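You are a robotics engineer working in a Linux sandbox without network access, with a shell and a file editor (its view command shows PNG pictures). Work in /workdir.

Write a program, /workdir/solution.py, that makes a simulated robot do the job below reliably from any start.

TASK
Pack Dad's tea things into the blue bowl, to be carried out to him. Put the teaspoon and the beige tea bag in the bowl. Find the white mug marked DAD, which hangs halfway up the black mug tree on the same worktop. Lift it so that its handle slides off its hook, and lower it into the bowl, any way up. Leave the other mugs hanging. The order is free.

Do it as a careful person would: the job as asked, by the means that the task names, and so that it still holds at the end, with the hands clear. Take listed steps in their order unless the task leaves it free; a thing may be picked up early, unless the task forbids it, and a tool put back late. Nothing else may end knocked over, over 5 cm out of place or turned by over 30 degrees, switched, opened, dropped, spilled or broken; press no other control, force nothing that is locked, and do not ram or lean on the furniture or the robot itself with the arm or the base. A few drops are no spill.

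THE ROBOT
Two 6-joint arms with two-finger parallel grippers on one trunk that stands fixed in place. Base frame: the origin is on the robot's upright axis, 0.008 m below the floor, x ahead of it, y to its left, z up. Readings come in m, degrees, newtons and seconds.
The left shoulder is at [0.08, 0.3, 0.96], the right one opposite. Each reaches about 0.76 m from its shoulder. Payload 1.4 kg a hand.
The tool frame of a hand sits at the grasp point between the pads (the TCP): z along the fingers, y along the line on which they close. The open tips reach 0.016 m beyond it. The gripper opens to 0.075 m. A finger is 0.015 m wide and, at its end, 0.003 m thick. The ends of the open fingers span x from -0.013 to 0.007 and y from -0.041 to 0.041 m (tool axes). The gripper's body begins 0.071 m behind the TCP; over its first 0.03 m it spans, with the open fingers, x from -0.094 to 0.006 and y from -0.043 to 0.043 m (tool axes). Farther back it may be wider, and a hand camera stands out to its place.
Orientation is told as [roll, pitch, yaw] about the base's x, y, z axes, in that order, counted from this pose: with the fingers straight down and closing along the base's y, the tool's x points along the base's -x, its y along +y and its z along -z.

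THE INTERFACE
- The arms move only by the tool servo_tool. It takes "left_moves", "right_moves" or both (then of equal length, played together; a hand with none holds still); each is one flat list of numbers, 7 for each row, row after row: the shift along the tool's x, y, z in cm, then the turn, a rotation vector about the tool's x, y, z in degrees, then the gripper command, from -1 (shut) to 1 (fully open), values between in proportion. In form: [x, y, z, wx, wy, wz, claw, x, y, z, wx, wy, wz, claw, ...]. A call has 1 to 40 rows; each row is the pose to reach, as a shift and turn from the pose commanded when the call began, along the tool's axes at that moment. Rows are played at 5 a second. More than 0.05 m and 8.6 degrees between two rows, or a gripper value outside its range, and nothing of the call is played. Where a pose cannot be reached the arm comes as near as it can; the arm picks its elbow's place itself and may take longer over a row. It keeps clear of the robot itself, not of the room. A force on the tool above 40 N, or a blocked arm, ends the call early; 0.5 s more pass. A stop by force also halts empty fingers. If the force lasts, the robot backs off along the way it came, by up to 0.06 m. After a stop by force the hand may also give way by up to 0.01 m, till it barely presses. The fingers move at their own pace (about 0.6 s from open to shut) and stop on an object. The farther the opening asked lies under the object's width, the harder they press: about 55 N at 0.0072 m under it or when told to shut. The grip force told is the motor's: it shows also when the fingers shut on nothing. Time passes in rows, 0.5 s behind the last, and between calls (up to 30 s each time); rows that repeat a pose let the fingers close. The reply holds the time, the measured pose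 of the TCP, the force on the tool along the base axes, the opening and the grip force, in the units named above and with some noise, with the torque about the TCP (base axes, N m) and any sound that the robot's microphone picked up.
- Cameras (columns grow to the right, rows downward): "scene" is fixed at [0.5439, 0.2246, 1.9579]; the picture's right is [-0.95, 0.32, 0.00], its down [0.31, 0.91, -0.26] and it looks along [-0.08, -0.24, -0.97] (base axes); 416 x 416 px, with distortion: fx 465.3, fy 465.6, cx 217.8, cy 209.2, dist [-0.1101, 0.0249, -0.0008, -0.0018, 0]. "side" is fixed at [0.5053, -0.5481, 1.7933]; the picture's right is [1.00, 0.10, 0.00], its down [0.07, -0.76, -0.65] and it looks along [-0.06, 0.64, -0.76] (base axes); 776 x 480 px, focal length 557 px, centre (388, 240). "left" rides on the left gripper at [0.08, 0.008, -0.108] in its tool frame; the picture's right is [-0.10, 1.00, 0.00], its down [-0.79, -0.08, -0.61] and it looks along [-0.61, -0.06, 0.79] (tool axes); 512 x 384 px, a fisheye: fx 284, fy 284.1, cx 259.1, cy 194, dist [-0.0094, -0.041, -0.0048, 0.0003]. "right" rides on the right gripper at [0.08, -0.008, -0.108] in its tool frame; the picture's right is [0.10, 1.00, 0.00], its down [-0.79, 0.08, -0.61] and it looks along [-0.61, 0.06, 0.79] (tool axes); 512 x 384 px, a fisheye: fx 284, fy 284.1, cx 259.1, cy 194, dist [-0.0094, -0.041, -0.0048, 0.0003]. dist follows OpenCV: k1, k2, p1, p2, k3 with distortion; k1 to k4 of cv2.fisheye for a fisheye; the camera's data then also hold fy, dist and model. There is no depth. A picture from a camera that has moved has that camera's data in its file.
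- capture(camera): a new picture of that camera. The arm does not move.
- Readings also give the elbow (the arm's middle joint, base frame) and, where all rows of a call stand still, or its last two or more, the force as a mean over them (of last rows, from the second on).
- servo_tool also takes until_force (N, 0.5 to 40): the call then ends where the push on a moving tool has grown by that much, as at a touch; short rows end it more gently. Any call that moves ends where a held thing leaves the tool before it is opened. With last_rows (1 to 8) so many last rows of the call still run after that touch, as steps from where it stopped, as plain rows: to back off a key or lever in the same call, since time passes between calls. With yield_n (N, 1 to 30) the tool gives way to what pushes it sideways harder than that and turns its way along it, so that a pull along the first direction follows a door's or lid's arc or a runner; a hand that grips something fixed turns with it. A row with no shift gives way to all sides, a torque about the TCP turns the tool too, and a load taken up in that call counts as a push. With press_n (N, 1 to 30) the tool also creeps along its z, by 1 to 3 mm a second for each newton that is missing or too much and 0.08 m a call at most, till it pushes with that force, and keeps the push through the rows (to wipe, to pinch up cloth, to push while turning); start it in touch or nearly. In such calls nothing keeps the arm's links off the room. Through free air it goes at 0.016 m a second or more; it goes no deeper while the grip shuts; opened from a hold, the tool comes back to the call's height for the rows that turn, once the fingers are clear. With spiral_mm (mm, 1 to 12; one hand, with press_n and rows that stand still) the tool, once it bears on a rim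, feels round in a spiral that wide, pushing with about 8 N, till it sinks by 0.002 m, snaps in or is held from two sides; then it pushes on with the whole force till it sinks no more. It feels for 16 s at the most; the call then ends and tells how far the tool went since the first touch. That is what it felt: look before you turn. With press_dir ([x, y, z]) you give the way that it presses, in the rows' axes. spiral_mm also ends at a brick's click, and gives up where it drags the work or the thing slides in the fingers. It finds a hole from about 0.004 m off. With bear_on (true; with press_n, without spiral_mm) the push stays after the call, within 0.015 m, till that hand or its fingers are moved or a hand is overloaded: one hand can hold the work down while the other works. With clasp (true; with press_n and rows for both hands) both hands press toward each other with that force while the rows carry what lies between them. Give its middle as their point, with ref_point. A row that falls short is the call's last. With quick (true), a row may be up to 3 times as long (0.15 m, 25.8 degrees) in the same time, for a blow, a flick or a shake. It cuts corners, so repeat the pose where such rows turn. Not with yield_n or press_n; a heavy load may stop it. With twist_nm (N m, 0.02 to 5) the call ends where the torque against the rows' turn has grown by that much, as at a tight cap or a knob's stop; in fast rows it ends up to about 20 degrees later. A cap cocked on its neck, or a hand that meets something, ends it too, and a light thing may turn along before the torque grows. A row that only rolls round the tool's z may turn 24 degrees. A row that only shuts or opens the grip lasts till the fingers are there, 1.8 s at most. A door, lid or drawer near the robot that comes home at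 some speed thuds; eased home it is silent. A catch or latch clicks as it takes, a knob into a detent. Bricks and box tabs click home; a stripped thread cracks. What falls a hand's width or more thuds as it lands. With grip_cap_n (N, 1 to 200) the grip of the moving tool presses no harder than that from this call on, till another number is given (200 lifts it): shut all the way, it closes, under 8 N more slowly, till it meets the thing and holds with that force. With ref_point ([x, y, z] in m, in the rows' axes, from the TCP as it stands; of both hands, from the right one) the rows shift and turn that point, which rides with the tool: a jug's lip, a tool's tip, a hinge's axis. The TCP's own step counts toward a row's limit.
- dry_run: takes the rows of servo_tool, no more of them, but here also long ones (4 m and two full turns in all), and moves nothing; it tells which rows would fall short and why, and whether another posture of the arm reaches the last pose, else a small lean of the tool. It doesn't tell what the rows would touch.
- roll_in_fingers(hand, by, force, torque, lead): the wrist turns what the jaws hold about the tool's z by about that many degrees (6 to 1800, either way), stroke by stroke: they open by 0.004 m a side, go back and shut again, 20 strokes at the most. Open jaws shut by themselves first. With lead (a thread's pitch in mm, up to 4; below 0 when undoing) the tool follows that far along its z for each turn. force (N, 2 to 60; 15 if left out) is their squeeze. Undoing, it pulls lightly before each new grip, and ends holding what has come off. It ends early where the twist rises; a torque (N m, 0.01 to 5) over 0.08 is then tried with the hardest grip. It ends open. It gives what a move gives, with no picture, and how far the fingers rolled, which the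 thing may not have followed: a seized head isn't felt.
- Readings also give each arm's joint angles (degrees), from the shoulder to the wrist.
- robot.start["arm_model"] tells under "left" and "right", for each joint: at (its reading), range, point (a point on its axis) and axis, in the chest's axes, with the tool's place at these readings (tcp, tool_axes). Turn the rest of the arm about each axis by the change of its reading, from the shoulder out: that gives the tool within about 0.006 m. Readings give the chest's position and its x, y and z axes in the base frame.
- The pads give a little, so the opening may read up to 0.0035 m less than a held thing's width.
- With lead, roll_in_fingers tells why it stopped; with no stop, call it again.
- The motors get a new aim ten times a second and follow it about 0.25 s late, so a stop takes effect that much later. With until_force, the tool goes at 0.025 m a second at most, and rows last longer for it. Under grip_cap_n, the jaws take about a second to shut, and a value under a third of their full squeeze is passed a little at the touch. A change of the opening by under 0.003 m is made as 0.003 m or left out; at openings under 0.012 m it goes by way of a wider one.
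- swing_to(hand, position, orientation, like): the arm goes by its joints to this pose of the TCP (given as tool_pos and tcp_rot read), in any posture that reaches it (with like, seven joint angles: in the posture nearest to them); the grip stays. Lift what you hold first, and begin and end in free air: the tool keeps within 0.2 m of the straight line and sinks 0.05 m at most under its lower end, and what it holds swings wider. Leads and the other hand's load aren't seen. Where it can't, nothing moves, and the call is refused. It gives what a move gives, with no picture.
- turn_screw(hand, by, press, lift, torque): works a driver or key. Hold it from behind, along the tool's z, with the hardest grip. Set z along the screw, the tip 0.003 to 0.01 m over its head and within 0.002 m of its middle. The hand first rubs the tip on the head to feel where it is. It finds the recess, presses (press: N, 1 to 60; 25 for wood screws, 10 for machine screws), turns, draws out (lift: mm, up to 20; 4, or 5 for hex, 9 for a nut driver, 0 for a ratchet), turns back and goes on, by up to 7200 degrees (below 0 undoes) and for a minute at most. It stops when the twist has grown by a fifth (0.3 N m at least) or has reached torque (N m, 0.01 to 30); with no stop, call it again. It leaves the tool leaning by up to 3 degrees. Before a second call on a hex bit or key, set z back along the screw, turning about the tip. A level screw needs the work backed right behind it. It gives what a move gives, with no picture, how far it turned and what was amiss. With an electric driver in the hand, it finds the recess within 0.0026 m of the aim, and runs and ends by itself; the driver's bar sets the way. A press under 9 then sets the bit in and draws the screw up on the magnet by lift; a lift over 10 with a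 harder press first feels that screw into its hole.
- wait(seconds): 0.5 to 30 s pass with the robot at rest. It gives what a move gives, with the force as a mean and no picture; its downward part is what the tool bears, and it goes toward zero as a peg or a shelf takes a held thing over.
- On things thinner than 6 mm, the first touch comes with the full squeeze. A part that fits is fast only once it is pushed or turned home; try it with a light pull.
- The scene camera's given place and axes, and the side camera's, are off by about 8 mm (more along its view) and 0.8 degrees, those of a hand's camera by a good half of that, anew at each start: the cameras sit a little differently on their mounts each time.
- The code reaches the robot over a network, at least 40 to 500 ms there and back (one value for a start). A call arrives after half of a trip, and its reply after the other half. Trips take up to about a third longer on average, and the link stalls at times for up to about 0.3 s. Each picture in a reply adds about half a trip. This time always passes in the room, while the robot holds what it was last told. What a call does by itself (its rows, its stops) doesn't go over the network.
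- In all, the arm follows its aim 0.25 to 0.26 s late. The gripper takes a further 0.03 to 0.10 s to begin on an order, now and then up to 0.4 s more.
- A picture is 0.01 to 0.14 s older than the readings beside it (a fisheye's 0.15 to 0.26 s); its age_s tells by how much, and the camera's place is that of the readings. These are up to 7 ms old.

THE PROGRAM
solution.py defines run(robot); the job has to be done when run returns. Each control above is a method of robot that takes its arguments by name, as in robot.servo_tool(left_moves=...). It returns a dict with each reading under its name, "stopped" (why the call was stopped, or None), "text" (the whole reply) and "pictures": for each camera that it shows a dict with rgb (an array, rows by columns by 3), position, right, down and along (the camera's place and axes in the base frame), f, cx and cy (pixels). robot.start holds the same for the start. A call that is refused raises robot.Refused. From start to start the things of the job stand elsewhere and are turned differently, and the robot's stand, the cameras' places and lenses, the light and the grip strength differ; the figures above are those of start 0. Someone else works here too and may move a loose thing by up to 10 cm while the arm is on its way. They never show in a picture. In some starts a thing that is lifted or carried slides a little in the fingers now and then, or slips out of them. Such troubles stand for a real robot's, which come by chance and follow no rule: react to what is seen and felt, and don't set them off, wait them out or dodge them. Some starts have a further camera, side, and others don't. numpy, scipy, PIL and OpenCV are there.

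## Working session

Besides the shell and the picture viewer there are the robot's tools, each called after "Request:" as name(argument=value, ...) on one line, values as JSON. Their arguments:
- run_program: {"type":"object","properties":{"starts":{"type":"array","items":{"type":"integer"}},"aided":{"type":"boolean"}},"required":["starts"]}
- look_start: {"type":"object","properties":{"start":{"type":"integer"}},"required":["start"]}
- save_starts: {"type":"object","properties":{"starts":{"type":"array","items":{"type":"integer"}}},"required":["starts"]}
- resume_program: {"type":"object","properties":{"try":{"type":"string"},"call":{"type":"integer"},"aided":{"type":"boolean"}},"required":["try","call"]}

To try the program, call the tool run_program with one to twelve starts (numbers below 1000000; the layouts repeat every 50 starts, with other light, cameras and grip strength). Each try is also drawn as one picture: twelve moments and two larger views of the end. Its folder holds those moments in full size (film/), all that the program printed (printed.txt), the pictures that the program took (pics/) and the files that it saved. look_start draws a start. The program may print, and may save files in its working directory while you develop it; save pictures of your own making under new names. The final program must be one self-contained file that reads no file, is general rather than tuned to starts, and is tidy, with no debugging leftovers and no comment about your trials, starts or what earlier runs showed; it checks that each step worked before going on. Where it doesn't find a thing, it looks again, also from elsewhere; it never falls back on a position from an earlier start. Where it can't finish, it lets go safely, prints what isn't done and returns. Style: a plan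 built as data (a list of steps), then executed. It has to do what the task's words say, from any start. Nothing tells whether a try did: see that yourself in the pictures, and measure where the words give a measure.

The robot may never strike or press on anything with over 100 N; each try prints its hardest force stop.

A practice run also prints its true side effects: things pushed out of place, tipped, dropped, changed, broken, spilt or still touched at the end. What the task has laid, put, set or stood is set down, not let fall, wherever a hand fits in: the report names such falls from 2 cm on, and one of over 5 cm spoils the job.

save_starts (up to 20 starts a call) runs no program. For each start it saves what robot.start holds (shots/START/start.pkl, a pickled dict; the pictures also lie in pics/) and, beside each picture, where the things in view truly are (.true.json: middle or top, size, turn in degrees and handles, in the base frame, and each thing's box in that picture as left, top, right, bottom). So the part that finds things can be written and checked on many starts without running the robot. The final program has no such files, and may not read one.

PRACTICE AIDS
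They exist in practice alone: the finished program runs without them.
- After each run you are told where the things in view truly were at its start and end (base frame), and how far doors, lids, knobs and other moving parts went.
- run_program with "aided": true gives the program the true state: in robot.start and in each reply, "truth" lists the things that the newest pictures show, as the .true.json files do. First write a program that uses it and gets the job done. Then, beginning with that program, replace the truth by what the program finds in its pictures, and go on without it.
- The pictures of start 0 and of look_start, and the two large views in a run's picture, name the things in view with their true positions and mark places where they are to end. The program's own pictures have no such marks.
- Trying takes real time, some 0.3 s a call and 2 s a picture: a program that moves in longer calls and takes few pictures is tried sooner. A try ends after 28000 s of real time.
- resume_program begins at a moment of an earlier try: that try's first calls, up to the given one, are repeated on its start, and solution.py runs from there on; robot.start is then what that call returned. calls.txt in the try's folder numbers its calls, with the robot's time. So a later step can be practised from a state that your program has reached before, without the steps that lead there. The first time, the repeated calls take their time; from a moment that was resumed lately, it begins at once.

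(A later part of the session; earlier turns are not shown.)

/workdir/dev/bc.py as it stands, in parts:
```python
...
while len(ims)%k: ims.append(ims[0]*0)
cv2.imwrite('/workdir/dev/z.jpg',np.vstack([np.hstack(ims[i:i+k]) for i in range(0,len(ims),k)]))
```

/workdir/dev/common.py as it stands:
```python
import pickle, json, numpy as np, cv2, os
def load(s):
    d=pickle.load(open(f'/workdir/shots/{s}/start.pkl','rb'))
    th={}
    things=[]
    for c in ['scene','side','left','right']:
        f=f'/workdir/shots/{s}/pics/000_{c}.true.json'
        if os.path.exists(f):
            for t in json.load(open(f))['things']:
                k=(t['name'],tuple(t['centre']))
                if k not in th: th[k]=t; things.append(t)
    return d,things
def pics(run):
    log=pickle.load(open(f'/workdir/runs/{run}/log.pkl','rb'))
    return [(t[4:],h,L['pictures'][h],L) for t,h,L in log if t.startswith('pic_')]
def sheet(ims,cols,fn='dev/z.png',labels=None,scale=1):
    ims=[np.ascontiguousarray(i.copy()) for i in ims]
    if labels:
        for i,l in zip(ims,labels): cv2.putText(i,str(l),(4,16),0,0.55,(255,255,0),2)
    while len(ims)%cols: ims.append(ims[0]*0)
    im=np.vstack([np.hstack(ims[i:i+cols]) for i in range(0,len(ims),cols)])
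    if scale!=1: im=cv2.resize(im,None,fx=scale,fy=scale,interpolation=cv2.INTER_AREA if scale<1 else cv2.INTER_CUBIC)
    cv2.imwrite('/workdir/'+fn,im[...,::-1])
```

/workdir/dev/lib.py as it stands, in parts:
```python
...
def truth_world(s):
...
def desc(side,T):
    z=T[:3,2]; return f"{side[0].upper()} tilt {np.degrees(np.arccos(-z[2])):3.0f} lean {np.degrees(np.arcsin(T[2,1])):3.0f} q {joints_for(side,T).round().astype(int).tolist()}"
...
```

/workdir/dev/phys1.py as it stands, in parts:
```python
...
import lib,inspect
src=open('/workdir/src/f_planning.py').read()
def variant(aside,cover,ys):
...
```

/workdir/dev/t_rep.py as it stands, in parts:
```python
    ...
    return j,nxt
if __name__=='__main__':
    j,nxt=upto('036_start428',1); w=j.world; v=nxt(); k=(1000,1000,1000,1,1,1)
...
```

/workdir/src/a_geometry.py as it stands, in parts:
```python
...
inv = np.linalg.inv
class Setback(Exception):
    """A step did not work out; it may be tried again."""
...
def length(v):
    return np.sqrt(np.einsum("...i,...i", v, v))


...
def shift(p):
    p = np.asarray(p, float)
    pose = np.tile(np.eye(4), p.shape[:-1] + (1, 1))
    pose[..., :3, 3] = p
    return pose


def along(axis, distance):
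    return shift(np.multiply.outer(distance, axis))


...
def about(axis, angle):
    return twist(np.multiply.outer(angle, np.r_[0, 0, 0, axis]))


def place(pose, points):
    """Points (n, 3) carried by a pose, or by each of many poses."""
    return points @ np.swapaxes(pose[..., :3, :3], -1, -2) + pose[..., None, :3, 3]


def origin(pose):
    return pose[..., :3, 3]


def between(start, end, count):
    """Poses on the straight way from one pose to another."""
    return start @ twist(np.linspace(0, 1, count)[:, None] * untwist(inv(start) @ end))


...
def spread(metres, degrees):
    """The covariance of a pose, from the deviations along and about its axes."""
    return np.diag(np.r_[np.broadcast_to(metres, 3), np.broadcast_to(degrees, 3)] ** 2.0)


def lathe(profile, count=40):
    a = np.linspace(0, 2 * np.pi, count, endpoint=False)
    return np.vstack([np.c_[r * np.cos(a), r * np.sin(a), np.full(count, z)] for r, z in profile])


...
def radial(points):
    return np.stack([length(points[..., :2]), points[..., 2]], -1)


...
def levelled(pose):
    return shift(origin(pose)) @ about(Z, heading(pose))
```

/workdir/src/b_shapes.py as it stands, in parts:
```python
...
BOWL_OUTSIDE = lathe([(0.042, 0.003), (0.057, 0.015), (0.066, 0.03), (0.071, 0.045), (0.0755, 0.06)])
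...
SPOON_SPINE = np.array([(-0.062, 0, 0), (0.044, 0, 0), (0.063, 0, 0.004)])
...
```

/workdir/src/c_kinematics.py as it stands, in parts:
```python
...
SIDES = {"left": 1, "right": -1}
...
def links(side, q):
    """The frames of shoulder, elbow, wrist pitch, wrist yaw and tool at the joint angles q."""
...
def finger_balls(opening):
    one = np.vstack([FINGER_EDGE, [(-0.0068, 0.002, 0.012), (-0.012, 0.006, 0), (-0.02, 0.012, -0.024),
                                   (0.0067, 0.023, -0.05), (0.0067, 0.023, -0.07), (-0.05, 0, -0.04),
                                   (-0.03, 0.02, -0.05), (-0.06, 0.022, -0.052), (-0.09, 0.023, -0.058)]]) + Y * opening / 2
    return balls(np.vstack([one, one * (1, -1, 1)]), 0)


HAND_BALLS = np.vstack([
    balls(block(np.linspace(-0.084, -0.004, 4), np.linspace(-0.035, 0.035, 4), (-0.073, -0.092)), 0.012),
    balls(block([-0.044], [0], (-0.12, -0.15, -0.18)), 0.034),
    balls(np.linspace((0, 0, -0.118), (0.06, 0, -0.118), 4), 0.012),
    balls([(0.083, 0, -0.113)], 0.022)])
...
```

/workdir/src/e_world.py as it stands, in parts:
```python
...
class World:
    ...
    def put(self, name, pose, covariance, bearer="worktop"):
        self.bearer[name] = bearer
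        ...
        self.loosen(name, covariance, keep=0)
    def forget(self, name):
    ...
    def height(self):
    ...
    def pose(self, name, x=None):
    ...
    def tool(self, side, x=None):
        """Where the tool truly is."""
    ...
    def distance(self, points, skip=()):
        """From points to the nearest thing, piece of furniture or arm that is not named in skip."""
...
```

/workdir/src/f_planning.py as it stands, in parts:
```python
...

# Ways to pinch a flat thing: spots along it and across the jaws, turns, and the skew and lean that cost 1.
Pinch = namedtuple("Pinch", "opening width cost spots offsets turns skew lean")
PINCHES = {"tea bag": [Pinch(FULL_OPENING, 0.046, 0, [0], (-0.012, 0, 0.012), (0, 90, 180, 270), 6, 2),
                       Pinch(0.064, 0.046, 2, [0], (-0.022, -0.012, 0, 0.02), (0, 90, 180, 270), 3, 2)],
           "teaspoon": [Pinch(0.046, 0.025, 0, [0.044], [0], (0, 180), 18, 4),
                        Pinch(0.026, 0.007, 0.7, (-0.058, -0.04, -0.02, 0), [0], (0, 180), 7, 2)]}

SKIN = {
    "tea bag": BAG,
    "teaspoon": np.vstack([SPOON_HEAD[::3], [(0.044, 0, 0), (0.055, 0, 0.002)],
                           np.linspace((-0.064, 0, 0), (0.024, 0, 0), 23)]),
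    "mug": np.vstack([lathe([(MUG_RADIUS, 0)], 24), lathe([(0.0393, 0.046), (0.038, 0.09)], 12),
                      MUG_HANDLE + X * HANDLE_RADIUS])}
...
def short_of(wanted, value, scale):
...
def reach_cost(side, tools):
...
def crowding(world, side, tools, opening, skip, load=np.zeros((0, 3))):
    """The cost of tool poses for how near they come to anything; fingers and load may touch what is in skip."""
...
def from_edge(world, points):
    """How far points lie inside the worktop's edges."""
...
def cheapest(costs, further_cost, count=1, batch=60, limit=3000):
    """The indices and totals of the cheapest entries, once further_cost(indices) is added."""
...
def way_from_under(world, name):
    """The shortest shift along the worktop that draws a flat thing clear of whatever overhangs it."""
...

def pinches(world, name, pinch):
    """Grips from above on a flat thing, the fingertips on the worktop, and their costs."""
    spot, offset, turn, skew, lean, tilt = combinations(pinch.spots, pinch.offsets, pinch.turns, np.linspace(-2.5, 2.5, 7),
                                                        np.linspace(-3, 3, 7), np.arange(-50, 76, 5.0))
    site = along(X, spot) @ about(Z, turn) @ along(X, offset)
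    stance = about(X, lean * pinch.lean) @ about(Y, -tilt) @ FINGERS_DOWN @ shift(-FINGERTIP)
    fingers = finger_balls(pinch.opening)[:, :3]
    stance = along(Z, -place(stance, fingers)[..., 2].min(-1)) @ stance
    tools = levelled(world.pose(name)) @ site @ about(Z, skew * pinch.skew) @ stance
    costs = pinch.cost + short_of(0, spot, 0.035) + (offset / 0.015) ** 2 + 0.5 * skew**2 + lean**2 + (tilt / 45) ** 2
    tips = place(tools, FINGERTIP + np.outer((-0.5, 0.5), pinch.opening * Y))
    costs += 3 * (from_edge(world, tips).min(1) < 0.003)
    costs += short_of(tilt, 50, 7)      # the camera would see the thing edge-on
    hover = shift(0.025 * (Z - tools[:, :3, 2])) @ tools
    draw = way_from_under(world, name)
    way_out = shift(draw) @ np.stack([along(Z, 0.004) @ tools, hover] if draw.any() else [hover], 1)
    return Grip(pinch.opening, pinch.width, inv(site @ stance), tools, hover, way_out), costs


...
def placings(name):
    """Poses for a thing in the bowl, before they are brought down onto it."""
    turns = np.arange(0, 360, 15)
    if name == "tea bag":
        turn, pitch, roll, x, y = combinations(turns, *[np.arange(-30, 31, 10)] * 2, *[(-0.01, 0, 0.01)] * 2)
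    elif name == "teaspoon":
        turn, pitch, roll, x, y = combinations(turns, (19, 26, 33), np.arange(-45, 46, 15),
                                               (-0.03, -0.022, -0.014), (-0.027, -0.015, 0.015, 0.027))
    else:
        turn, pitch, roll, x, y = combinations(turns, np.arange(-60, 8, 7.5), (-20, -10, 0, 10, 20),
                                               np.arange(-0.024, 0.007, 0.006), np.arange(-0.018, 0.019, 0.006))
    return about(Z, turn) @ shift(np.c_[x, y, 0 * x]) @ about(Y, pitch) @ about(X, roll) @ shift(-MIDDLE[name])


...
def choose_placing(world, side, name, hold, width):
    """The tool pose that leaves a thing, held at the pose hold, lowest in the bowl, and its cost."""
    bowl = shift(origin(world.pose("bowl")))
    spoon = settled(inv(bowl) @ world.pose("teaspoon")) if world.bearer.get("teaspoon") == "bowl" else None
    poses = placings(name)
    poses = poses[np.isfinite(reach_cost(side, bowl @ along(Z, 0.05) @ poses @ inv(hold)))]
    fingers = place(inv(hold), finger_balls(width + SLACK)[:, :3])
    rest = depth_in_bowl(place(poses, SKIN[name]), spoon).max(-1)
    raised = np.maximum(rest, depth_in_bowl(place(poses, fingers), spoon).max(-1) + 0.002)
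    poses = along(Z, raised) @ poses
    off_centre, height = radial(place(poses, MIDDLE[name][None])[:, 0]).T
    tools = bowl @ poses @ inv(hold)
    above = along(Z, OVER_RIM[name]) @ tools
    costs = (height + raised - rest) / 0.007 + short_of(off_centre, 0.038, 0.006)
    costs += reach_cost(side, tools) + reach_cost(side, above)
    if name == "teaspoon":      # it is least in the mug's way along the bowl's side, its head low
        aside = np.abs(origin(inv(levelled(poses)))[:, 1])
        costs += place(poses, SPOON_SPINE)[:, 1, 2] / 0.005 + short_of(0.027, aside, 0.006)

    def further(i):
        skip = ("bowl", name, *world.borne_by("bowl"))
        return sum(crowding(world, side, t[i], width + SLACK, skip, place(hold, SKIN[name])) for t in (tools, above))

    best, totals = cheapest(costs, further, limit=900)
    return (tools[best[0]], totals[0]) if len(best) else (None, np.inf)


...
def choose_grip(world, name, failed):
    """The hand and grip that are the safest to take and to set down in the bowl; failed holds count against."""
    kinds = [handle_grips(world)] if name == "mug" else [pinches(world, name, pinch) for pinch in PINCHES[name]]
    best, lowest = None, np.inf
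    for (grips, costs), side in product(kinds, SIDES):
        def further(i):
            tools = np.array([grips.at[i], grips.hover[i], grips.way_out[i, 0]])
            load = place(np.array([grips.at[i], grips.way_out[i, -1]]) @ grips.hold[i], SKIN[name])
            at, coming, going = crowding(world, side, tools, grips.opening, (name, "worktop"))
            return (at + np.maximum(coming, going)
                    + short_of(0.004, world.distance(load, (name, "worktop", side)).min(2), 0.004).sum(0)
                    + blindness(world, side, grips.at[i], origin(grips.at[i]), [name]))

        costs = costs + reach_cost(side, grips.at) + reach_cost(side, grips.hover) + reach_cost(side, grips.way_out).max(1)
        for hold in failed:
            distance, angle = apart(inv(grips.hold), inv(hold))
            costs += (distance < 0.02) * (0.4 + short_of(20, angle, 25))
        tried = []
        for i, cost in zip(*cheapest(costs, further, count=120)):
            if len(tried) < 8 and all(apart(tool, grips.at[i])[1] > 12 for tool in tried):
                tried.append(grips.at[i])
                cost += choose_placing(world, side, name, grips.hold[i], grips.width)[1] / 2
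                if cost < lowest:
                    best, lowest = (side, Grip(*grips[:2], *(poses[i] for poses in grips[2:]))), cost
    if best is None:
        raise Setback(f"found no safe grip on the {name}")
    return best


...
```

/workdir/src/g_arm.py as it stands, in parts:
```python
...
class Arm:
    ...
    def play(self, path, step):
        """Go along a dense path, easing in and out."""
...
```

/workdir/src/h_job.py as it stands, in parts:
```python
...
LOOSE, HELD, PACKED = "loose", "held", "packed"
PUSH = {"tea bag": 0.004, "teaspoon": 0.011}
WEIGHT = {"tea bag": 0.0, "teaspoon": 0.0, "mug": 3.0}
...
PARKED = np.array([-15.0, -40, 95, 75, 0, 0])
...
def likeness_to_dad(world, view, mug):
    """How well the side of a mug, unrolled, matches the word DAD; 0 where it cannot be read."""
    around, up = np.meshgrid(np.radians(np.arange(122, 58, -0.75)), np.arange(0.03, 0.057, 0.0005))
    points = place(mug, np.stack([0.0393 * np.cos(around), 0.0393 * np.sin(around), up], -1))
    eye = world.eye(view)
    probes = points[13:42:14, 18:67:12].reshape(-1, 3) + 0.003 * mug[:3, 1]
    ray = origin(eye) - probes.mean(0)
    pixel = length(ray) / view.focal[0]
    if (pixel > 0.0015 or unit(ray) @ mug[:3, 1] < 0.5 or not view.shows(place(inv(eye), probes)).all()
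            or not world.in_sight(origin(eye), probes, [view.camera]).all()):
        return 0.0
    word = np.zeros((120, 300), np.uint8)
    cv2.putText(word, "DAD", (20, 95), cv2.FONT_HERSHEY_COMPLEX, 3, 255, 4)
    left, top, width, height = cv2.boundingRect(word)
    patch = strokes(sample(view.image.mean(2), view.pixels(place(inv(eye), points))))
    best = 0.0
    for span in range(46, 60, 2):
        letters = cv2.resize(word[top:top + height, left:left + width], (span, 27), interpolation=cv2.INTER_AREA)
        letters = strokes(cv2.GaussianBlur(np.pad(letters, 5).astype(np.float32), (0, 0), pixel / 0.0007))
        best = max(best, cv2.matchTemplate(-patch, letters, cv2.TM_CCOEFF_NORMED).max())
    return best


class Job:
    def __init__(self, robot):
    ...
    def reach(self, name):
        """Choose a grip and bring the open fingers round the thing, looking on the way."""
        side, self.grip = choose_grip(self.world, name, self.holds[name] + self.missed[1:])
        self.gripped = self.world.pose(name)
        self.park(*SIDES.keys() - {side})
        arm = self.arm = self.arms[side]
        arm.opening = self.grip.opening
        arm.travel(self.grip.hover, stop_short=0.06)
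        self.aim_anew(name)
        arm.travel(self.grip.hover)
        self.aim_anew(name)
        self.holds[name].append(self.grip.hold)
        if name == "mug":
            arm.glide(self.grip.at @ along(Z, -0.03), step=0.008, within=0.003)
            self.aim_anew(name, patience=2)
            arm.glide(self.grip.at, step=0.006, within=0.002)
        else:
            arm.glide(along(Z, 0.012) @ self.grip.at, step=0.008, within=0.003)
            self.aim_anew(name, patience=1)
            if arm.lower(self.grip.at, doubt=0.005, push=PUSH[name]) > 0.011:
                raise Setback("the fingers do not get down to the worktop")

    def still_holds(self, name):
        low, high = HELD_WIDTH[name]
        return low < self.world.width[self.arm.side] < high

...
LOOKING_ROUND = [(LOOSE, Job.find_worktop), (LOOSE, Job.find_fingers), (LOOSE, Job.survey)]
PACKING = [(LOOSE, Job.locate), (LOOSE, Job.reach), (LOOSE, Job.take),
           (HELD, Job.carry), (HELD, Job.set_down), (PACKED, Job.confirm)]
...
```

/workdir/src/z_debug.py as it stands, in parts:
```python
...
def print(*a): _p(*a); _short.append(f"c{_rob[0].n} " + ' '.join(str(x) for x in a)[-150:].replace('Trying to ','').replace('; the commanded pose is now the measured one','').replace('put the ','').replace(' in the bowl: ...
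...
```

```bash
cd /workdir && cp -r src dev/src_038 && python3 - <<'E'
import re
def sub(f,a,b):
    s=open(f).read(); assert s.count(a)==1,(f,a,s.count(a)); open(f,'w').write(s.replace(a,b))
f='src/f_planning.py'
sub(f,'''# Ways to pinch a flat thing: spots along it and across the jaws, turns, and the skew and lean that cost 1.
''','''# Ways to pinch a flat thing: spots along it and across the jaws, turns, and the skew and lean that cost 1.
# With no opening, the shut fingertips are set on the thing to slide it out of a tight spot.
''')
sub(f,'''(0, 90, 180, 270), 3, 2)],
''','''(0, 90, 180, 270), 3, 2),
                       Pinch(0, 0, 16, [0], (-0.014, 0), range(0, 360, 45), 6, 4)],
''')
sub(f,'''[0], (0, 180), 7, 2)]}
''','''[0], (0, 180), 7, 2),
                        Pinch(0, 0, 16, [0.044], [0], range(0, 360, 45), 6, 4)]}
''')
sub(f,'''def pinches(world, name, pinch):''','''def way_into_open(world, name, spot):
    """The shift along the worktop that takes a spot of a flat thing well away from everything else."""
    ways = lathe([(distance, 0) for distance in np.arange(0.03, 0.15, 0.015)], 24)
    track = origin(world.pose(name) @ along(X, spot)) + np.multiply.outer(np.linspace(0.2, 1, 5), ways)
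    room = world.distance(np.array([track + 0.005 * Z, track + 0.055 * Z]), (name, "worktop", *SIDES)).min(0)
    return ways[np.argmin(length(ways) / 0.05 + short_of(0.035, room, 0.01).sum(0) + short_of(0.09, room[-1], 0.02)
                          + short_of(0.06, from_edge(world, track[-1]), 0.005))]


def pinches(world, name, pinch):''')
sub(f,'''    draw = way_from_under(world, name)
    way_out = shift(draw) @ np.stack([along(Z, 0.004) @ tools, hover] if draw.any() else [hover], 1)
''','''    if pinch.opening:
        draw = way_from_under(world, name)
        way_out = shift(draw) @ np.stack([along(Z, 0.004) @ tools, hover] if draw.any() else [hover], 1)
    else:
        way_out = along(way_into_open(world, name, pinch.spots[0]), (0.33, 0.67, 1)) @ tools[:, None]
''')
sub(f,'''            tools = np.array([grips.at[i], grips.hover[i], grips.way_out[i, 0]])
            load = place(np.array([grips.at[i], grips.way_out[i, -1]]) @ grips.hold[i], SKIN[name])
            at, coming, going = crowding(world, side, tools, grips.opening, (name, "worktop"))
            return (at + np.maximum(coming, going)
''','''            leaving = grips.way_out[i, :1] if grips.opening else grips.way_out[i]
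            tools = np.array([grips.at[i], grips.hover[i], *leaving.swapaxes(0, 1)])
            load = place(np.array([grips.at[i], grips.way_out[i, -1]]) @ grips.hold[i], SKIN[name])
            at, *on_the_way = crowding(world, side, tools, grips.opening, (name, "worktop"))
            return (at + np.max(on_the_way, 0)
''')
sub(f,'''                cost += choose_placing(world, side, name, grips.hold[i], grips.width)[1] / 2
''','''                if grips.opening:
                    cost += choose_placing(world, side, name, grips.hold[i], grips.width)[1] / 2
''')
sub(f,'''        for i, cost in zip(*cheapest(costs, further, count=120)):''','''        for i, cost in zip(*cheapest(np.where(costs < lowest, costs, np.inf), further, count=120)):''')
sub(f,'''    if name == "teaspoon":      # it is least in the mug's way along the bowl's side, its head low
        aside = np.abs(origin(inv(levelled(poses)))[:, 1])
        costs += place(poses, SPOON_SPINE)[:, 1, 2] / 0.005 + short_of(0.027, aside, 0.006)
''','''    if name == "teaspoon":                      # its head goes low in the bowl's middle
        costs += radial(place(poses, SPOON_SPINE)[:, 1]) @ (1 / 0.02, 1 / 0.005)
    if name == "mug" and spoon is not None:     # its mouth goes over that head, so that it cannot squeeze the spoon out
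        costs += short_of(length((origin(poses) - place(spoon, SPOON_SPINE)[1])[:, :2]), 0.024, 0.005)
''')
sub(f,"(-0.03, -0.022, -0.014), (-0.027, -0.015, 0.015, 0.027))","(-0.03, -0.022, -0.014), np.linspace(-0.026, 0.026, 5))")
f='src/h_job.py'
sub(f,'''    def still_holds(self, name):''','''    def slide_out(self, name):
        """If the fingers came shut, draw the thing along under their tips, to be gripped afresh."""
        if not self.grip.opening:
            way = shift(origin(self.grip.way_out[-1]) - origin(self.grip.at))
            pressing = along(Z, -0.012) @ self.arm.tool()
            self.world.forget(name)
            self.arm.play(between(pressing, way @ pressing, 60), 0.005)
            raise Setback(f"the {name} had to be slid into the open first")

    def still_holds(self, name):''')
sub(f,"(LOOSE, Job.reach), (LOOSE, Job.take),","(LOOSE, Job.reach), (LOOSE, Job.slide_out), (LOOSE, Job.take),")
sub(f,'"""Choose a grip and bring the open fingers round the thing, looking on the way."""','"""Choose a grip and bring the fingers to the thing, looking on the way."""')
E
cat > dev/t_tight.py <<'E'
# cost of the best grip, for the things where they start and at random other places
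from lib import *
import lib
src=open('/workdir/src/f_planning.py').read().replace("    return best\n\n\ndef choose_retreat","    return best,lowest\n\n\ndef choose_retreat")
ns=dict(vars(lib)); exec(src,ns); ALL=dict(ns['PINCHES'])
def cost(w,n,kinds):
    ns['PINCHES'][n]=kinds
    try: return ns['choose_grip'](w,n,[])
    except Setback: return None,np.inf
n=sys.argv[1]; out=[]
for s in range(50):
    rng=np.random.default_rng(s)
    for r in range(4):
        w=truth_world(s)
        for side in SIDES: w.reading[side]=links(side,PARKED*(SIDES[side],1,1,1,1,1))[-1]
        if n=='teaspoon': w.forget('tea bag')
        m=n if r<3 else 'bowl'
        for _ in range(200*(r>0)):
            a=rng.uniform(0,7); P=shift(rng.uniform(.05,.1)*np.array([np.cos(a),np.sin(a),0]))@w.pose(m); pts=place(P,SKIN[n] if m==n else BOWL_OUTSIDE)
            if w.distance(pts+.001*Z,[m,'worktop',*SIDES]).min()>.004 and from_edge(w,pts[:40] if m=='bowl' else pts).min()>.003: w.put(m,P,spread(1e-3,.1)); break
        _,c=cost(w,n,ALL[n][:2]); g,c2=cost(w,n,ALL[n][2:]); c3=np.nan
        if c2<c:
            d=origin(g[1].way_out[-1])-origin(g[1].at); w.put(n,shift(d)@w.pose(n),spread(1e-3,.1)); c3=cost(w,n,ALL[n][:2])[1]
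        out.append((s,r,c,c2,c3))
o=np.array(out); np.save(f'/workdir/dev/tight_{n[-3:]}.npy',o)
print(n,'at start',np.sort(o[o[:,1]==0,2]).round().tolist()[::3],np.sort(o[o[:,1]==0,2]).round()[-5:]); print('moved',np.sort(o[o[:,1]>0,2]).round().tolist()[::5]); print('slide',np.sort(o[:,3]).round().tolist()[::10])
print(o[(o[:,2]>o[:,3])|(o[:,2]>20)].round().tolist())
E
cd dev; export OMP_NUM_THREADS=1 OPENBLAS_NUM_THREADS=1; (timeout 570 python3 t_tight.py "tea bag" > p1.out 2>&1 &) ; time timeout 570 python3 t_tight.py teaspoon; sleep 20; cat p1.out
```

```text
teaspoon at start [6.0, 6.0, 6.0, 6.0, 6.0, 6.0, 7.0, 7.0, 7.0, 7.0, 8.0, 8.0, 10.0, 10.0, 11.0, 17.0, 20.0] [ 17.  19.  19.  20. 112.]
moved [6.0, 6.0, 6.0, 6.0, 6.0, 6.0, 6.0, 6.0, 6.0, 6.0, 6.0, 7.0, 7.0, 7.0, 7.0, 8.0, 8.0, 8.0, 8.0, 9.0, 9.0, 9.0, 10.0, 10.0, 11.0, 13.0, 14.0, 16.0, 18.0, inf]
slide [16.0, 16.0, 16.0, 16.0, 16.0, 16.0, 16.0, 16.0, 16.0, 17.0, 17.0, 17.0, 17.0, 17.0, 17.0, 17.0, 18.0, 19.0, 19.0, 23.0]
[[7.0, 2.0, inf, 21.0, 6.0], [14.0, 3.0, 24.0, 21.0, 9.0], [17.0, 0.0, 20.0, 17.0, 17.0], [17.0, 3.0, 22.0, 21.0, 12.0], [21.0, 1.0, 26.0, 17.0, 23.0], [22.0, 0.0, 112.0, 17.0, 110.0], [22.0, 3.0, 18.0, 17.0, 18.0], [23.0, 1.0, inf, inf, nan], [24.0, 3.0, inf, inf, nan], [26.0, 1.0, 21.0, 20.0, 8.0], [28.0, 1.0, inf, inf, nan], [38.0, 2.0, inf, inf, nan]]
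tea bag at start [1.0, 2.0, 2.0, 2.0, 2.0, 2.0, 2.0, 2.0, 2.0, 2.0, 3.0, 3.0, 3.0, 4.0, 4.0, 5.0, 6.0] [5. 5. 6. 6. 6.]
moved [1.0, 2.0, 2.0, 2.0, 2.0, 2.0, 2.0, 2.0, 2.0, 2.0, 2.0, 2.0, 3.0, 3.0, 3.0, 3.0, 3.0, 4.0, 4.0, 4.0, 5.0, 5.0, 6.0, 6.0, 8.0, 8.0, 9.0, 11.0, 16.0, 23.0]
slide [16.0, 16.0, 16.0, 16.0, 16.0, 16.0, 16.0, 16.0, 16.0, 17.0, 17.0, 17.0, 17.0, 17.0, 17.0, 18.0, 19.0, 19.0, 21.0, 22.0]
[[0.0, 1.0, inf, 22.0, 5.0], [26.0, 1.0, inf, 20.0, 6.0], [31.0, 1.0, 23.0, 26.0, nan], [40.0, 1.0, inf, inf, nan], [40.0, 2.0, inf, 39.0, 22.0], [43.0, 2.0, 23.0, 23.0, nan]]
real	5m1.688s
user	4m55.855s
sys	0m3.128s
```

```bash
cd /workdir/dev && cat > tight.py <<'E'
from lib import *
def case(n,s,R):
    rng=np.random.default_rng(s)
    for r in range(R+1):
        w=truth_world(s)
        for side in SIDES: w.reading[side]=links(side,PARKED*(SIDES[side],1,1,1,1,1))[-1]
        if n=='teaspoon': w.forget('tea bag')
        m=n if r<3 else 'bowl'
        for _ in range(200*(r>0)):
            a=rng.uniform(0,7); P=shift(rng.uniform(.05,.1)*np.array([np.cos(a),np.sin(a),0]))@w.pose(m); pts=place(P,SKIN[n] if m==n else BOWL_OUTSIDE)
            if w.distance(pts+.001*Z,[m,'worktop',*SIDES]).min()>.004 and from_edge(w,pts[:40] if m=='bowl' else pts).min()>.003: w.put(m,P,spread(1e-3,.1)); break
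    return w
def given(s,**kw):
    w=case('teaspoon',s,0)
    for n,(x,y,a) in kw.items(): w.put(n,shift((x,y,w.height()))@about(Z,a),spread(1e-3,.1))
    return w
def top(w,n,tag,g=None):
    c=origin(w.pose(n)); t=np.linspace(.2,-.2,300); P=c+np.stack([*np.meshgrid(t,t,indexing='ij'),np.zeros((300,300))],-1); im=np.full((300,300,3),255,'uint8')
    im[from_edge(w,P)<0]=(200,200,255)
    for h,col in((.19,225),(.058,170),(.004,110)): im[w.distance(P+h*Z,['worktop',n,*SIDES])<.001]=col
    px=lambda p:tuple(int(v) for v in (150-(p-c)[1::-1]*750))
    for p in place(w.pose(n),SKIN[n]): cv2.circle(im,px(p),2,(0,0,255),-1)
    if g:
        for p in place(g[1].at,np.vstack([HAND_BALLS,finger_balls(g[1].opening)])[:,:3]): cv2.circle(im,px(p),2,(255,0,0),-1)
        cv2.line(im,px(origin(g[1].at)),px(origin(g[1].way_out[-1])),(0,160,0),2)
    cv2.putText(im,f'{tag} {c[:2].round(2)}',(3,14),0,.5,0,1); return im
def sheet(ims):
    while len(ims)%4: ims.append(ims[0]*0)
    cv2.imwrite('/workdir/dev/z.jpg',np.vstack([np.hstack(ims[i:i+4]) for i in range(0,len(ims),4)]))
if __name__=='__main__':
    ims=[]
    for n,s,r in [('teaspoon',*k) for k in((22,0),(23,1),(24,3),(28,1),(38,2),(10,-1))]+[('tea bag',40,1),('tea bag',40,2)]:
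        w=case(n,s,r) if r>=0 else given(10,teaspoon=(.637,-.023,145))
        try: g=choose_grip(w,n,[]); print(s,r,g[1].opening,desc(g[0],g[1].at))
        except Setback: g=None
        ims.append(top(w,n,f'{s}/{r}',g))
    sheet(ims)
E
python3 tight.py
```

```text
22 0 0 R tilt  45 lean   0 q [23, 50, 39, 46, 2, 2]
10 -1 0 R tilt  45 lean  -4 q [27, 50, 39, 47, -14, -20]
40 2 0 L tilt  46 lean -12 q [-16, 64, 14, 57, 7, -10]
```

View /workdir/dev/z.jpg

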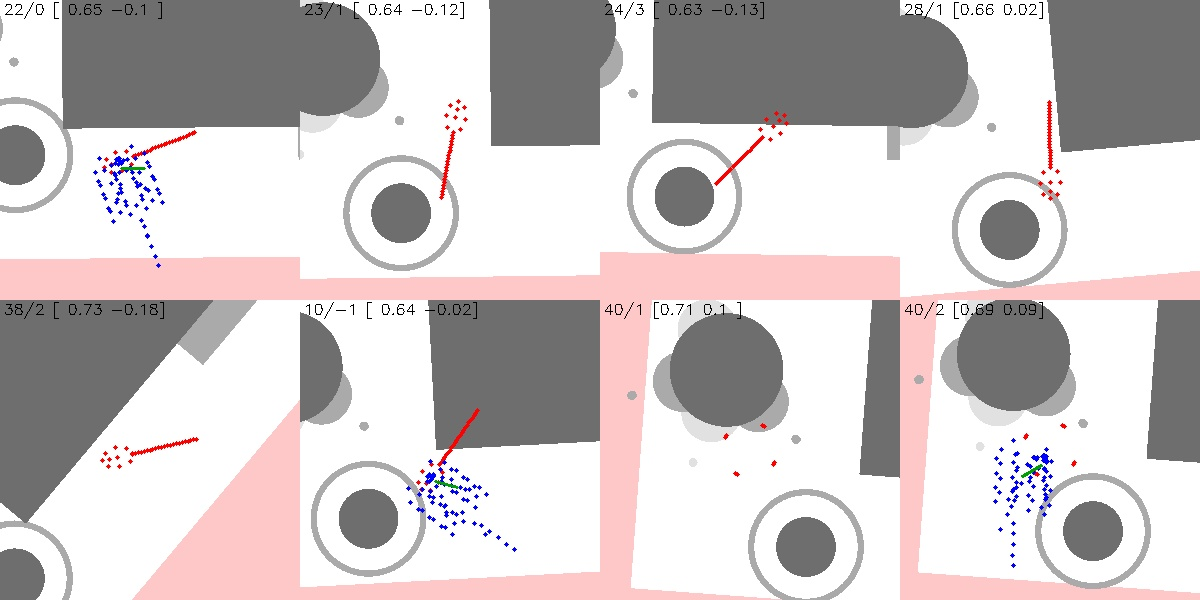

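```bash
cd /workdir && python3 - <<'E'
def sub(f,a,b):
    s=open(f).read(); assert s.count(a)==1,(f,a,s.count(a)); open(f,'w').write(s.replace(a,b))
f='src/f_planning.py'
sub(f,"Pinch(0, 0, 16, [0], (-0.014, 0), range(0, 360, 45), 6, 4)]","Pinch(0, 0, 20, [0], (-0.014, 0), range(0, 360, 45), 6, 13)]")
sub(f,"Pinch(0, 0, 16, [0.044], [0], range(0, 360, 45), 6, 4)]}","""Pinch(0, 0, 22, [0.044], [0], range(0, 360, 45), 6, 13),
                        Pinch(0, 0, 27, [-0.012], [0], range(0, 360, 45), 6, 13)]}""")
sub(f,'''that takes a spot of a flat thing well away from everything else."""''','''that takes a spot of a flat thing towards the robot and away from everything else."""''')
sub(f,'''    return ways[np.argmin(length(ways) / 0.05 + short_of(0.035, room, 0.01).sum(0) + short_of(0.09, room[-1], 0.02)
                          + short_of(0.06, from_edge(world, track[-1]), 0.005))]
''','''    costs = (length(ways) / 0.08 + length(track[-1, :, :2]) / 0.02 + short_of(0.055, from_edge(world, track[-1]), 0.005)
             + short_of(0.035, room, 0.01).sum(0) + short_of(0.08, room[-1], 0.02))
    return ways[costs.argmin()]
''')
sub(f,'''        costs = costs + reach_cost(side, grips.at)''','''        if costs.min() > lowest:
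            continue
        costs = costs + reach_cost(side, grips.at)''')
sub(f,"cheapest(np.where(costs < lowest, costs, np.inf), further, count=120)","cheapest(costs, further, count=120)")
E
cd dev; time python3 tight.py
```

```text
22 0 0 R tilt  45 lean   0 q [23, 50, 39, 46, 2, 2]
23 1 0 R tilt  46 lean -13 q [12, 48, 44, 52, -31, -53]
24 3 0 R tilt  42 lean -13 q [12, 52, 34, 63, -30, -59]
28 1 0 R tilt  35 lean  26 q [22, 59, 27, 61, -15, 109]
38 2 0 R tilt  51 lean -26 q [13, 63, 19, 48, -12, -45]
10 -1 0 R tilt  42 lean -13 q [28, 53, 33, 53, -11, -32]
40 1 0 L tilt  51 lean  26 q [-13, 63, 18, 51, 21, 53]
40 2 0 L tilt  51 lean  26 q [-13, 60, 25, 52, 28, 60]
real	0m20.842s
user	0m20.831s
sys	0m0.296s
```

View /workdir/dev/z.jpg

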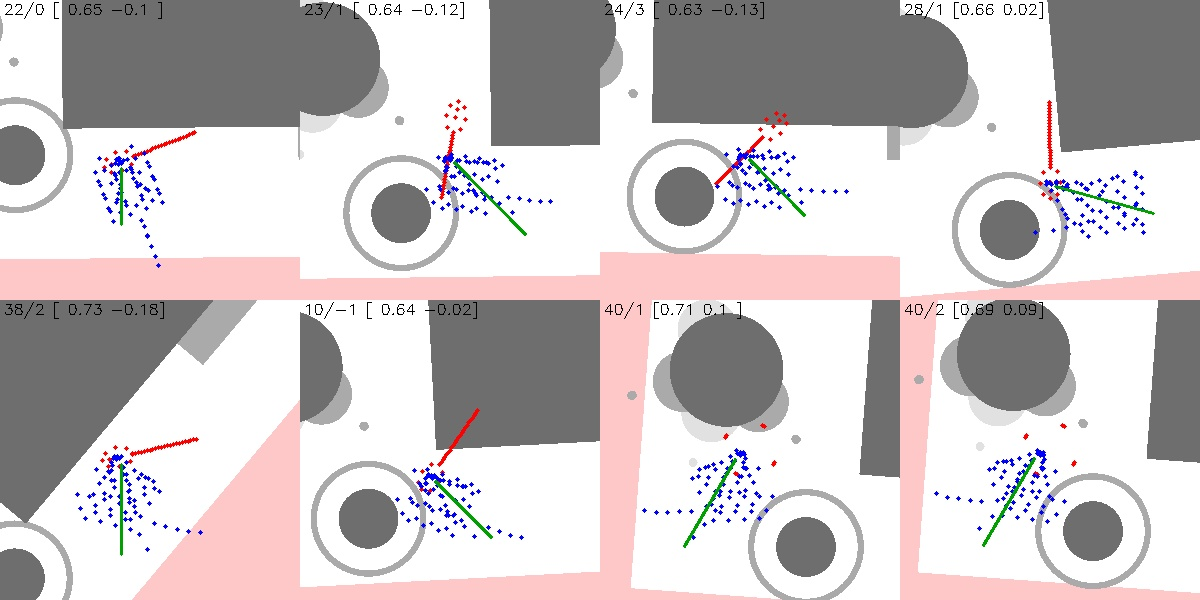

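```bash
cd /workdir && ./mk
```

```text
(no output)
```

Request:
run_program(starts=[460,322,450,428], aided=true)

```text
start 460: the program ran to its end; ended at 217 s after 125 calls; force stops 0; side effects: none; picture: runs/039_start460/film.png
truly, at the start (base frame, m): teaspoon middle [0.639, -0.123, 0.913], turned 144.0 degrees; cereal bowl middle [0.545, 0.086, 0.94], turned -87.0 degrees; tea bag middle [0.57, 0.233, 0.913], turned -22.0 degrees; mug middle [0.671, 0.213, 1.101], turned 168.0 degrees; microwave stop button middle [0.661, -0.412, 0.957], slid to -0.0 (shut 0.0, open 0.002); microwave start button middle [0.663, -0.456, 0.957], slid to -0.0 (shut 0.0, open 0.002); microwave door middle [0.667, -0.194, 1.053], turned to 0.0 degrees (shut 0.0, open 100.0); microwave time dial middle [0.653, -0.434, 1.058], turned to 0.0 degrees (shut 0.0, open 330.0); mug middle [0.719, 0.271, 0.986], turned 113.0 degrees; mug middle [0.701, 0.132, 0.986], turned -127.0 degrees; mug tree middle [0.75, 0.196, 1.117], turned -87.0 degrees
truly, at the end (base frame, m): teaspoon middle [0.563, 0.112, 0.952], turned -156.0 degrees; cereal bowl middle [0.545, 0.086, 0.94], turned -87.0 degrees; tea bag middle [0.558, 0.092, 0.926], turned 10.0 degrees; mug middle [0.524, 0.087, 0.983], turned 107.0 degrees; microwave door middle [0.667, -0.194, 1.053], turned to 0.0 degrees (shut 0.0, open 100.0); microwave time dial middle [0.653, -0.434, 1.058], turned to 0.0 degrees (shut 0.0, open 330.0)
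truly, parts that move: microwave stop button slides from 0 (shut) to 2 (open) mm: -0 at the start, -0 to -0 on the way, -0 at the end; microwave start button slides from 0 (shut) to 2 (open) mm: -0 at the start, -0 to -0 on the way, -0 at the end; microwave door turns from 0 (shut) to 100 (open) degrees: 0 at the start, 0 to 0 on the way, 0 at the end; microwave time dial turns from 0 (shut) to 330 (open) degrees: 0 at the start, 0 to 0 on the way, 0 at the end; microwave turntable turns from 0 (shut) to 90 (open) degrees: 0 at the start, 0 to 0 on the way, 0 at the end; pan cupboard door turns from 0 (shut) to 108 (open) degrees: 0 at the start, 0 to 0 on the way, 0 at the end
chg0.00 gap-2 bag:l t35 l0 s0 w44 chg0.78 gap-2 oon:r t45 l-0 s15 w21 chg0.49 dad[0.78 0.  ] mug:l t91 l-0 s0 w10 gap3 chg0.90

start 322: the program ran to its end; ended at 297 s after 138 calls; force stops 0; side effects: none; picture: runs/039_start322/film.png
truly, at the start (base frame, m): teaspoon middle [0.649, -0.1, 0.923], turned 111.0 degrees; cereal bowl middle [0.642, 0.08, 0.95], turned -89.0 degrees; tea bag middle [0.567, 0.209, 0.923], turned -116.0 degrees; mug middle [0.773, 0.203, 1.11], turned 166.0 degrees; microwave stop button middle [0.686, -0.391, 0.966], slid to -0.0 (shut 0.0, open 0.002); microwave start button middle [0.686, -0.435, 0.966], slid to -0.0 (shut 0.0, open 0.002); microwave time dial middle [0.677, -0.413, 1.068], turned to 0.0 degrees (shut 0.0, open 330.0); microwave door middle [0.699, -0.173, 1.063], turned to 0.0 degrees (shut 0.0, open 100.0); bakeware cupboard door middle [0.548, -0.498, 0.518], turned to 0.0 degrees (shut 0.0, open 108.0); mug middle [0.822, 0.258, 0.995], turned 111.0 degrees
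truly, at the end (base frame, m): teaspoon middle [0.667, 0.104, 0.963], turned -174.0 degrees; cereal bowl middle [0.639, 0.082, 0.95], turned -83.0 degrees; tea bag middle [0.654, 0.083, 0.936], turned -109.0 degrees; mug middle [0.62, 0.087, 0.989], turned 98.0 degrees; microwave door middle [0.699, -0.173, 1.063], turned to 0.0 degrees (shut 0.0, open 100.0); microwave time dial middle [0.677, -0.413, 1.068], turned to 0.0 degrees (shut 0.0, open 330.0)
truly, parts that move: microwave stop button slides from 0 (shut) to 2 (open) mm: -0 at the start, -0 to -0 on the way, -0 at the end; microwave start button slides from 0 (shut) to 2 (open) mm: -0 at the start, -0 to -0 on the way, -0 at the end; microwave time dial turns from 0 (shut) to 330 (open) degrees: 0 at the start, 0 to 0 on the way, 0 at the end; microwave door turns from 0 (shut) to 100 (open) degrees: 0 at the start, 0 to 0 on the way, 0 at the end; bakeware cupboard door turns from 0 (shut) to 108 (open) degrees: 0 at the start, 0 to 0 on the way, 0 at the end; microwave turntable turns from 0 (shut) to 90 (open) degrees: 0 at the start, 0 to 0 on the way, 0 at the end; pan cupboard door turns from 0 (shut) to 108 (open) degrees: 0 at the start, 0 to 0 on the way, 0 at the end
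c58 teaspoon: the teaspoon had to be slid into the open first
chg0.00 gap-1 bag:l t40 l0 s0 w43 chg0.59 gap5 gap-1 oon:l t40 l0 s15 w21 chg0.54 dad[0.78 0.  ] mug:l t90 l0 s0 w10 gap-0 chg0.88

start 450: the program ran to its end; ended at 262 s after 129 calls; force stops 0; side effects: none; picture: runs/039_start450/film.png
truly, at the start (base frame, m): teaspoon middle [0.524, -0.188, 0.921], turned -176.0 degrees; cereal bowl middle [0.52, 0.035, 0.948], turned -3.0 degrees; tea bag middle [0.577, 0.169, 0.921], turned 64.0 degrees; mug middle [0.66, 0.201, 1.108], turned 165.0 degrees; microwave stop button middle [0.616, -0.439, 0.964], slid to -0.0 (shut 0.0, open 0.002); microwave start button middle [0.616, -0.483, 0.964], slid to -0.0 (shut 0.0, open 0.002); microwave door middle [0.634, -0.221, 1.061], turned to 0.0 degrees (shut 0.0, open 100.0); microwave time dial middle [0.607, -0.461, 1.066], turned to 0.0 degrees (shut 0.0, open 330.0); mug middle [0.711, 0.256, 0.993], turned 110.0 degrees; mug middle [0.686, 0.118, 0.993], turned -130.0 degrees
truly, at the end (base frame, m): teaspoon middle [0.558, 0.045, 0.966], turned -167.0 degrees; cereal bowl middle [0.52, 0.035, 0.948], turned -2.0 degrees; tea bag middle [0.521, 0.035, 0.928], turned 84.0 degrees; mug middle [0.501, 0.053, 0.987], turned 68.0 degrees; microwave door middle [0.634, -0.221, 1.061], turned to 0.0 degrees (shut 0.0, open 100.0); microwave time dial middle [0.607, -0.461, 1.066], turned to 0.0 degrees (shut 0.0, open 330.0); microwave stop button middle [0.616, -0.439, 0.964], slid to -0.0 (shut 0.0, open 0.002); mug middle [0.686, 0.118, 0.993], turned -130.0 degrees; microwave start button middle [0.616, -0.483, 0.964], slid to -0.0 (shut 0.0, open 0.002)
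truly, parts that move: microwave stop button slides from 0 (shut) to 2 (open) mm: -0 at the start, -0 to -0 on the way, -0 at the end; microwave start button slides from 0 (shut) to 2 (open) mm: -0 at the start, -0 to -0 on the way, -0 at the end; microwave door turns from 0 (shut) to 100 (open) degrees: 0 at the start, 0 to 0 on the way, 0 at the end; microwave time dial turns from 0 (shut) to 330 (open) degrees: 0 at the start, 0 to 0 on the way, 0 at the end; microwave turntable turns from 0 (shut) to 90 (open) degrees: 0 at the start, 0 to 0 on the way, 0 at the end; pan cupboard door turns from 0 (shut) to 108 (open) degrees: 0 at the start, 0 to 0 on the way, 0 at the end
c77 lower the mug marked DAD into the bowl: the mug lies otherwise than the grip was planned for
chg0.00 gap-1 bag:l t45 l0 s0 w44 chg0.55 gap-2 oon:r t15 l0 s0 w21 chg0.35 dad[0.58 0.  ] dad[0.58 0.  ] mug:l t91 l0 s0 w10 gap1 chg0.90

start 428: the program ran to its end; ended at 466 s after 240 calls; force stops 0; side effects: none; picture: runs/039_start428/film.png
truly, at the start (base frame, m): teaspoon middle [0.63, -0.037, 0.923], turned -179.0 degrees; cereal bowl middle [0.557, 0.075, 0.95], turned 94.0 degrees; tea bag middle [0.594, 0.217, 0.923], turned 114.0 degrees; mug middle [0.692, 0.22, 1.11], turned 170.0 degrees; microwave stop button middle [0.705, -0.403, 0.966], slid to -0.0 (shut 0.0, open 0.002); microwave start button middle [0.709, -0.446, 0.966], slid to -0.0 (shut 0.0, open 0.002); mug middle [0.738, 0.279, 0.995], turned 115.0 degrees; microwave door middle [0.703, -0.184, 1.063], turned to 0.0 degrees (shut 0.0, open 100.0); microwave time dial middle [0.698, -0.425, 1.068], turned to 0.0 degrees (shut 0.0, open 330.0); mug middle [0.725, 0.14, 0.995],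 turned -125.0 degrees; mug tree middle [0.771, 0.206, 1.127], turned -85.0 degrees
truly, at the end (base frame, m): teaspoon middle [0.617, 0.071, 0.968], turned -145.0 degrees; cereal bowl middle [0.579, 0.055, 0.95], turned 74.0 degrees; tea bag middle [0.579, 0.055, 0.93], turned 27.0 degrees; mug middle [0.559, 0.061, 0.991], turned 92.0 degrees
truly, parts that move: microwave stop button slides from 0 (shut) to 2 (open) mm: -0 at the start, -0 to -0 on the way, -0 at the end; microwave start button slides from 0 (shut) to 2 (open) mm: -0 at the start, -0 to -0 on the way, -0 at the end; microwave door turns from 0 (shut) to 100 (open) degrees: 0 at the start, 0 to 0 on the way, 0 at the end; microwave time dial turns from 0 (shut) to 330 (open) degrees: 0 at the start, 0 to 0 on the way, 0 at the end; microwave turntable turns from 0 (shut) to 90 (open) degrees: 0 at the start, 0 to 0 on the way, 0 at the end; pan cupboard door turns from 0 (shut) to 108 (open) degrees: 0 at the start, 0 to 0 on the way, 0 at the end
c32 tea bag: stopped in row 8 (left hand): the held thing left the tool
c86 teaspoon: the teaspoon had to be slid into the open first
c95 teaspoon: the teaspoon lies otherwise than the grip was planned for
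c104 teaspoon: the teaspoon lies otherwise than the grip was planned for
c113 teaspoon: the teaspoon lies otherwise than the grip was planned for
c134 teaspoon: the teaspoon had to be slid into the open first
c155 teaspoon: the teaspoon had to be slid into the open first
chg0.00 gap-1 bag:l t35 l0 s0 w44 gap-1 bag:l t55 l0 s3 w45 chg0.52 gap3 gap2 gap4 gap-3 oon:r t50 l0 s45 w21 chg0.43 dad[0.68 0.36] mug:l t90 l0 s0 w10 gap5 chg0.89
```

```bash
cd /workdir && python3 - <<'E'
import pickle,numpy as np
for r in ('039_start428','039_start322'):
    st,log=pickle.load(open(f'runs/{r}/log.pkl','rb')); last={}; print(r)
    for i,(k,kw,L) in enumerate(log):
        for t in L.get('truth') or []:
            if t['name'] in('cereal bowl','teaspoon'):
                v=np.r_[t['centre'],t['yaw']/1000]
                if t['name'] not in last or np.abs(v-last[t['name']]).max()>.0025: print(' c',i+1,t['name'][-5:],(v*1000).round().astype(int).tolist(),end=';'); last[t['name']]=v
    print()
E
grep -n "c7[4-9] \|c8[0-7] \|c9[2-5] " runs/039_start428/detail.txt | cut -c1-190
```

```text
039_start428
 c 1 spoon [630, -37, 923, -179]; c 1  bowl [557, 75, 950, 94]; c 9  bowl [593, 34, 950, 94]; c 43  bowl [598, 29, 950, 90]; c 74  bowl [601, 29, 950, 91]; c 83  bowl [602, 32, 950, 93]; c 128  bowl [604, 35, 950, 94]; c 144  bowl [605, 38, 950, 95]; c 154  bowl [607, 41, 950, 97]; c 165  bowl [610, 44, 950, 97]; c 177 spoon [634, 7, 923, -136]; c 179 spoon [610, -7, 925, -137]; c 179  bowl [603, 47, 950, 94]; c 180 spoon [602, -5, 926, -137]; c 180  bowl [597, 51, 950, 92]; c 182 spoon [573, -15, 941, -135]; c 182  bowl [578, 55, 951, 72]; c 183 spoon [575, -14, 945, -134]; c 186 spoon [581, -35, 1043, -150]; c 188 spoon [621, 75, 991, -150]; c 191 spoon [619, 73, 987, -149]; c 193 spoon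 [619, 73, 981, -147]; c 194 spoon [616, 71, 968, -148]; c 230 spoon [617, 74, 969, -148]; c 234 spoon [617, 71, 968, -145];
039_start322
 c 1 spoon [649, -100, 923, 111]; c 1  bowl [642, 80, 950, -89]; c 58 spoon [584, -61, 923, 116]; c 77 spoon [593, -57, 923, 132]; c 79 spoon [580, -46, 969, 132]; c 82 spoon [566, -26, 1043, 179]; c 84 spoon [674, 77, 993, -179]; c 87 spoon [672, 80, 971, -179]; c 88 spoon [659, 84, 959, 178]; c 88  bowl [639, 82, 950, -83]; c 132 spoon [667, 105, 963, -174];
89:     c74 r n8 at [ 0.583 -0.029  0.036] miss [-5  0 -8] 0.9 b [0. 0. 0.] F [-7 -3 -1] w 0.0 g 35
90:     c75 r n3 at [ 0.581 -0.028  0.031] miss [-2 -1 -3] 0.5 b [ 0.   0.9 -0.3] F [ 3 -1  0] w 0.0 g 35
91:     c76 r n2 at [ 0.577 -0.027  0.029] miss [ 2 -1 -1] 0.7 b [-0.   1.2 -0.2] F [-2 -2 -1] w 0.0 g 36
92:  pic24 c77 right bowl+0.92/0.5 room+0.87/0.4 spoon+0.70/0.8 |  bowl[-4,18,0]  bag[1,14,8] poon[-1,21,1] dad [0.68 0.36]
93:     c78 r n2 at [ 0.58  -0.028  0.027] miss [-1  1 -3] 0.2 b [-0.   1.5 -0.7] F [ 2 -1  1] w 0.0 g 35
94:     c79 r n2 at [ 0.58  -0.028  0.021] miss [-1  1  0] 0.2 b [-0.   1.5 -0.7] F [1 0 1] w 0.0 g 35
95:     c80 r n2 at [ 0.582 -0.027  0.02 ] miss [-3 -1 -2] 0.8 b [-0.   1.5 -0.7] F [-6 -2  0] w 0.0 g 35
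96:     c81 r n2 at [ 0.582 -0.027  0.02 ] miss [-3 -1 -5] 0.8 b [-0.   1.5 -0.7] F [-1 -1  3] w 0.0 g 35
97:     c82 r n2 at [ 0.584 -0.026  0.02 ] miss [-5 -1 -8] 1.5 b [-0.   1.5 -0.7] F [ 2 -1  3] w 0.0 g 36
98:     c83 r n2 at [ 0.585 -0.025  0.02 ] miss [ -6  -2 -10] 2.0 b [-0.   1.5 -0.7] F [2 0 4] w 0.0 g 35
99:     c84 r n2 at [ 0.587 -0.025  0.019] miss [ -8  -2 -13] 2.5 b [-0.   1.5 -0.7] F [-1 -2  4] w 0.0 g 35
101:     c86 r n42 at [ 0.588 -0.151  0.008] miss [ 0 -9 -1] 1.5 b [-0.   1.5 -0.7] F [3 1 0] w 0.0 g 35
103:     c87 r n1 at [ 0.588 -0.151  0.008] miss [0 0 0] 0.0 b [-0.   1.5 -0.7] F [3 1 0] w 0.0 g 35
110:     c92 r n17 at [ 0.538 -0.059  0.104] miss [-2 -6 -5] 0.6 b [-0.1  0.4 -0.2] F [-7 -1 -3] w 0.0 g 35
111:  pic27 c93 right bowl+0.83/0.9 tree+0.47/0.3 room+0.76/0.5 spoon+0.67/0.8 |  bowl[-3,19,-1]  bag[3,13,8] poon[-1,21,-1] dad [0.68 0.36]
112:     c94 r n4 at [ 0.575 -0.04   0.064] miss [-3 -3 -6] 0.4 b [-0.   0.2 -0.1] F [-8 -2 -2] w 0.0 g 36
113:  pic28 c95 right bowl+0.73/0.7 tree.0.36/0.2 room+0.82/0.4 spoon+0.72/0.8 |  bowl[-6,27,-1]  bag[-1,21,8] poon[1,36,0] dad [0.68 0.36]
```

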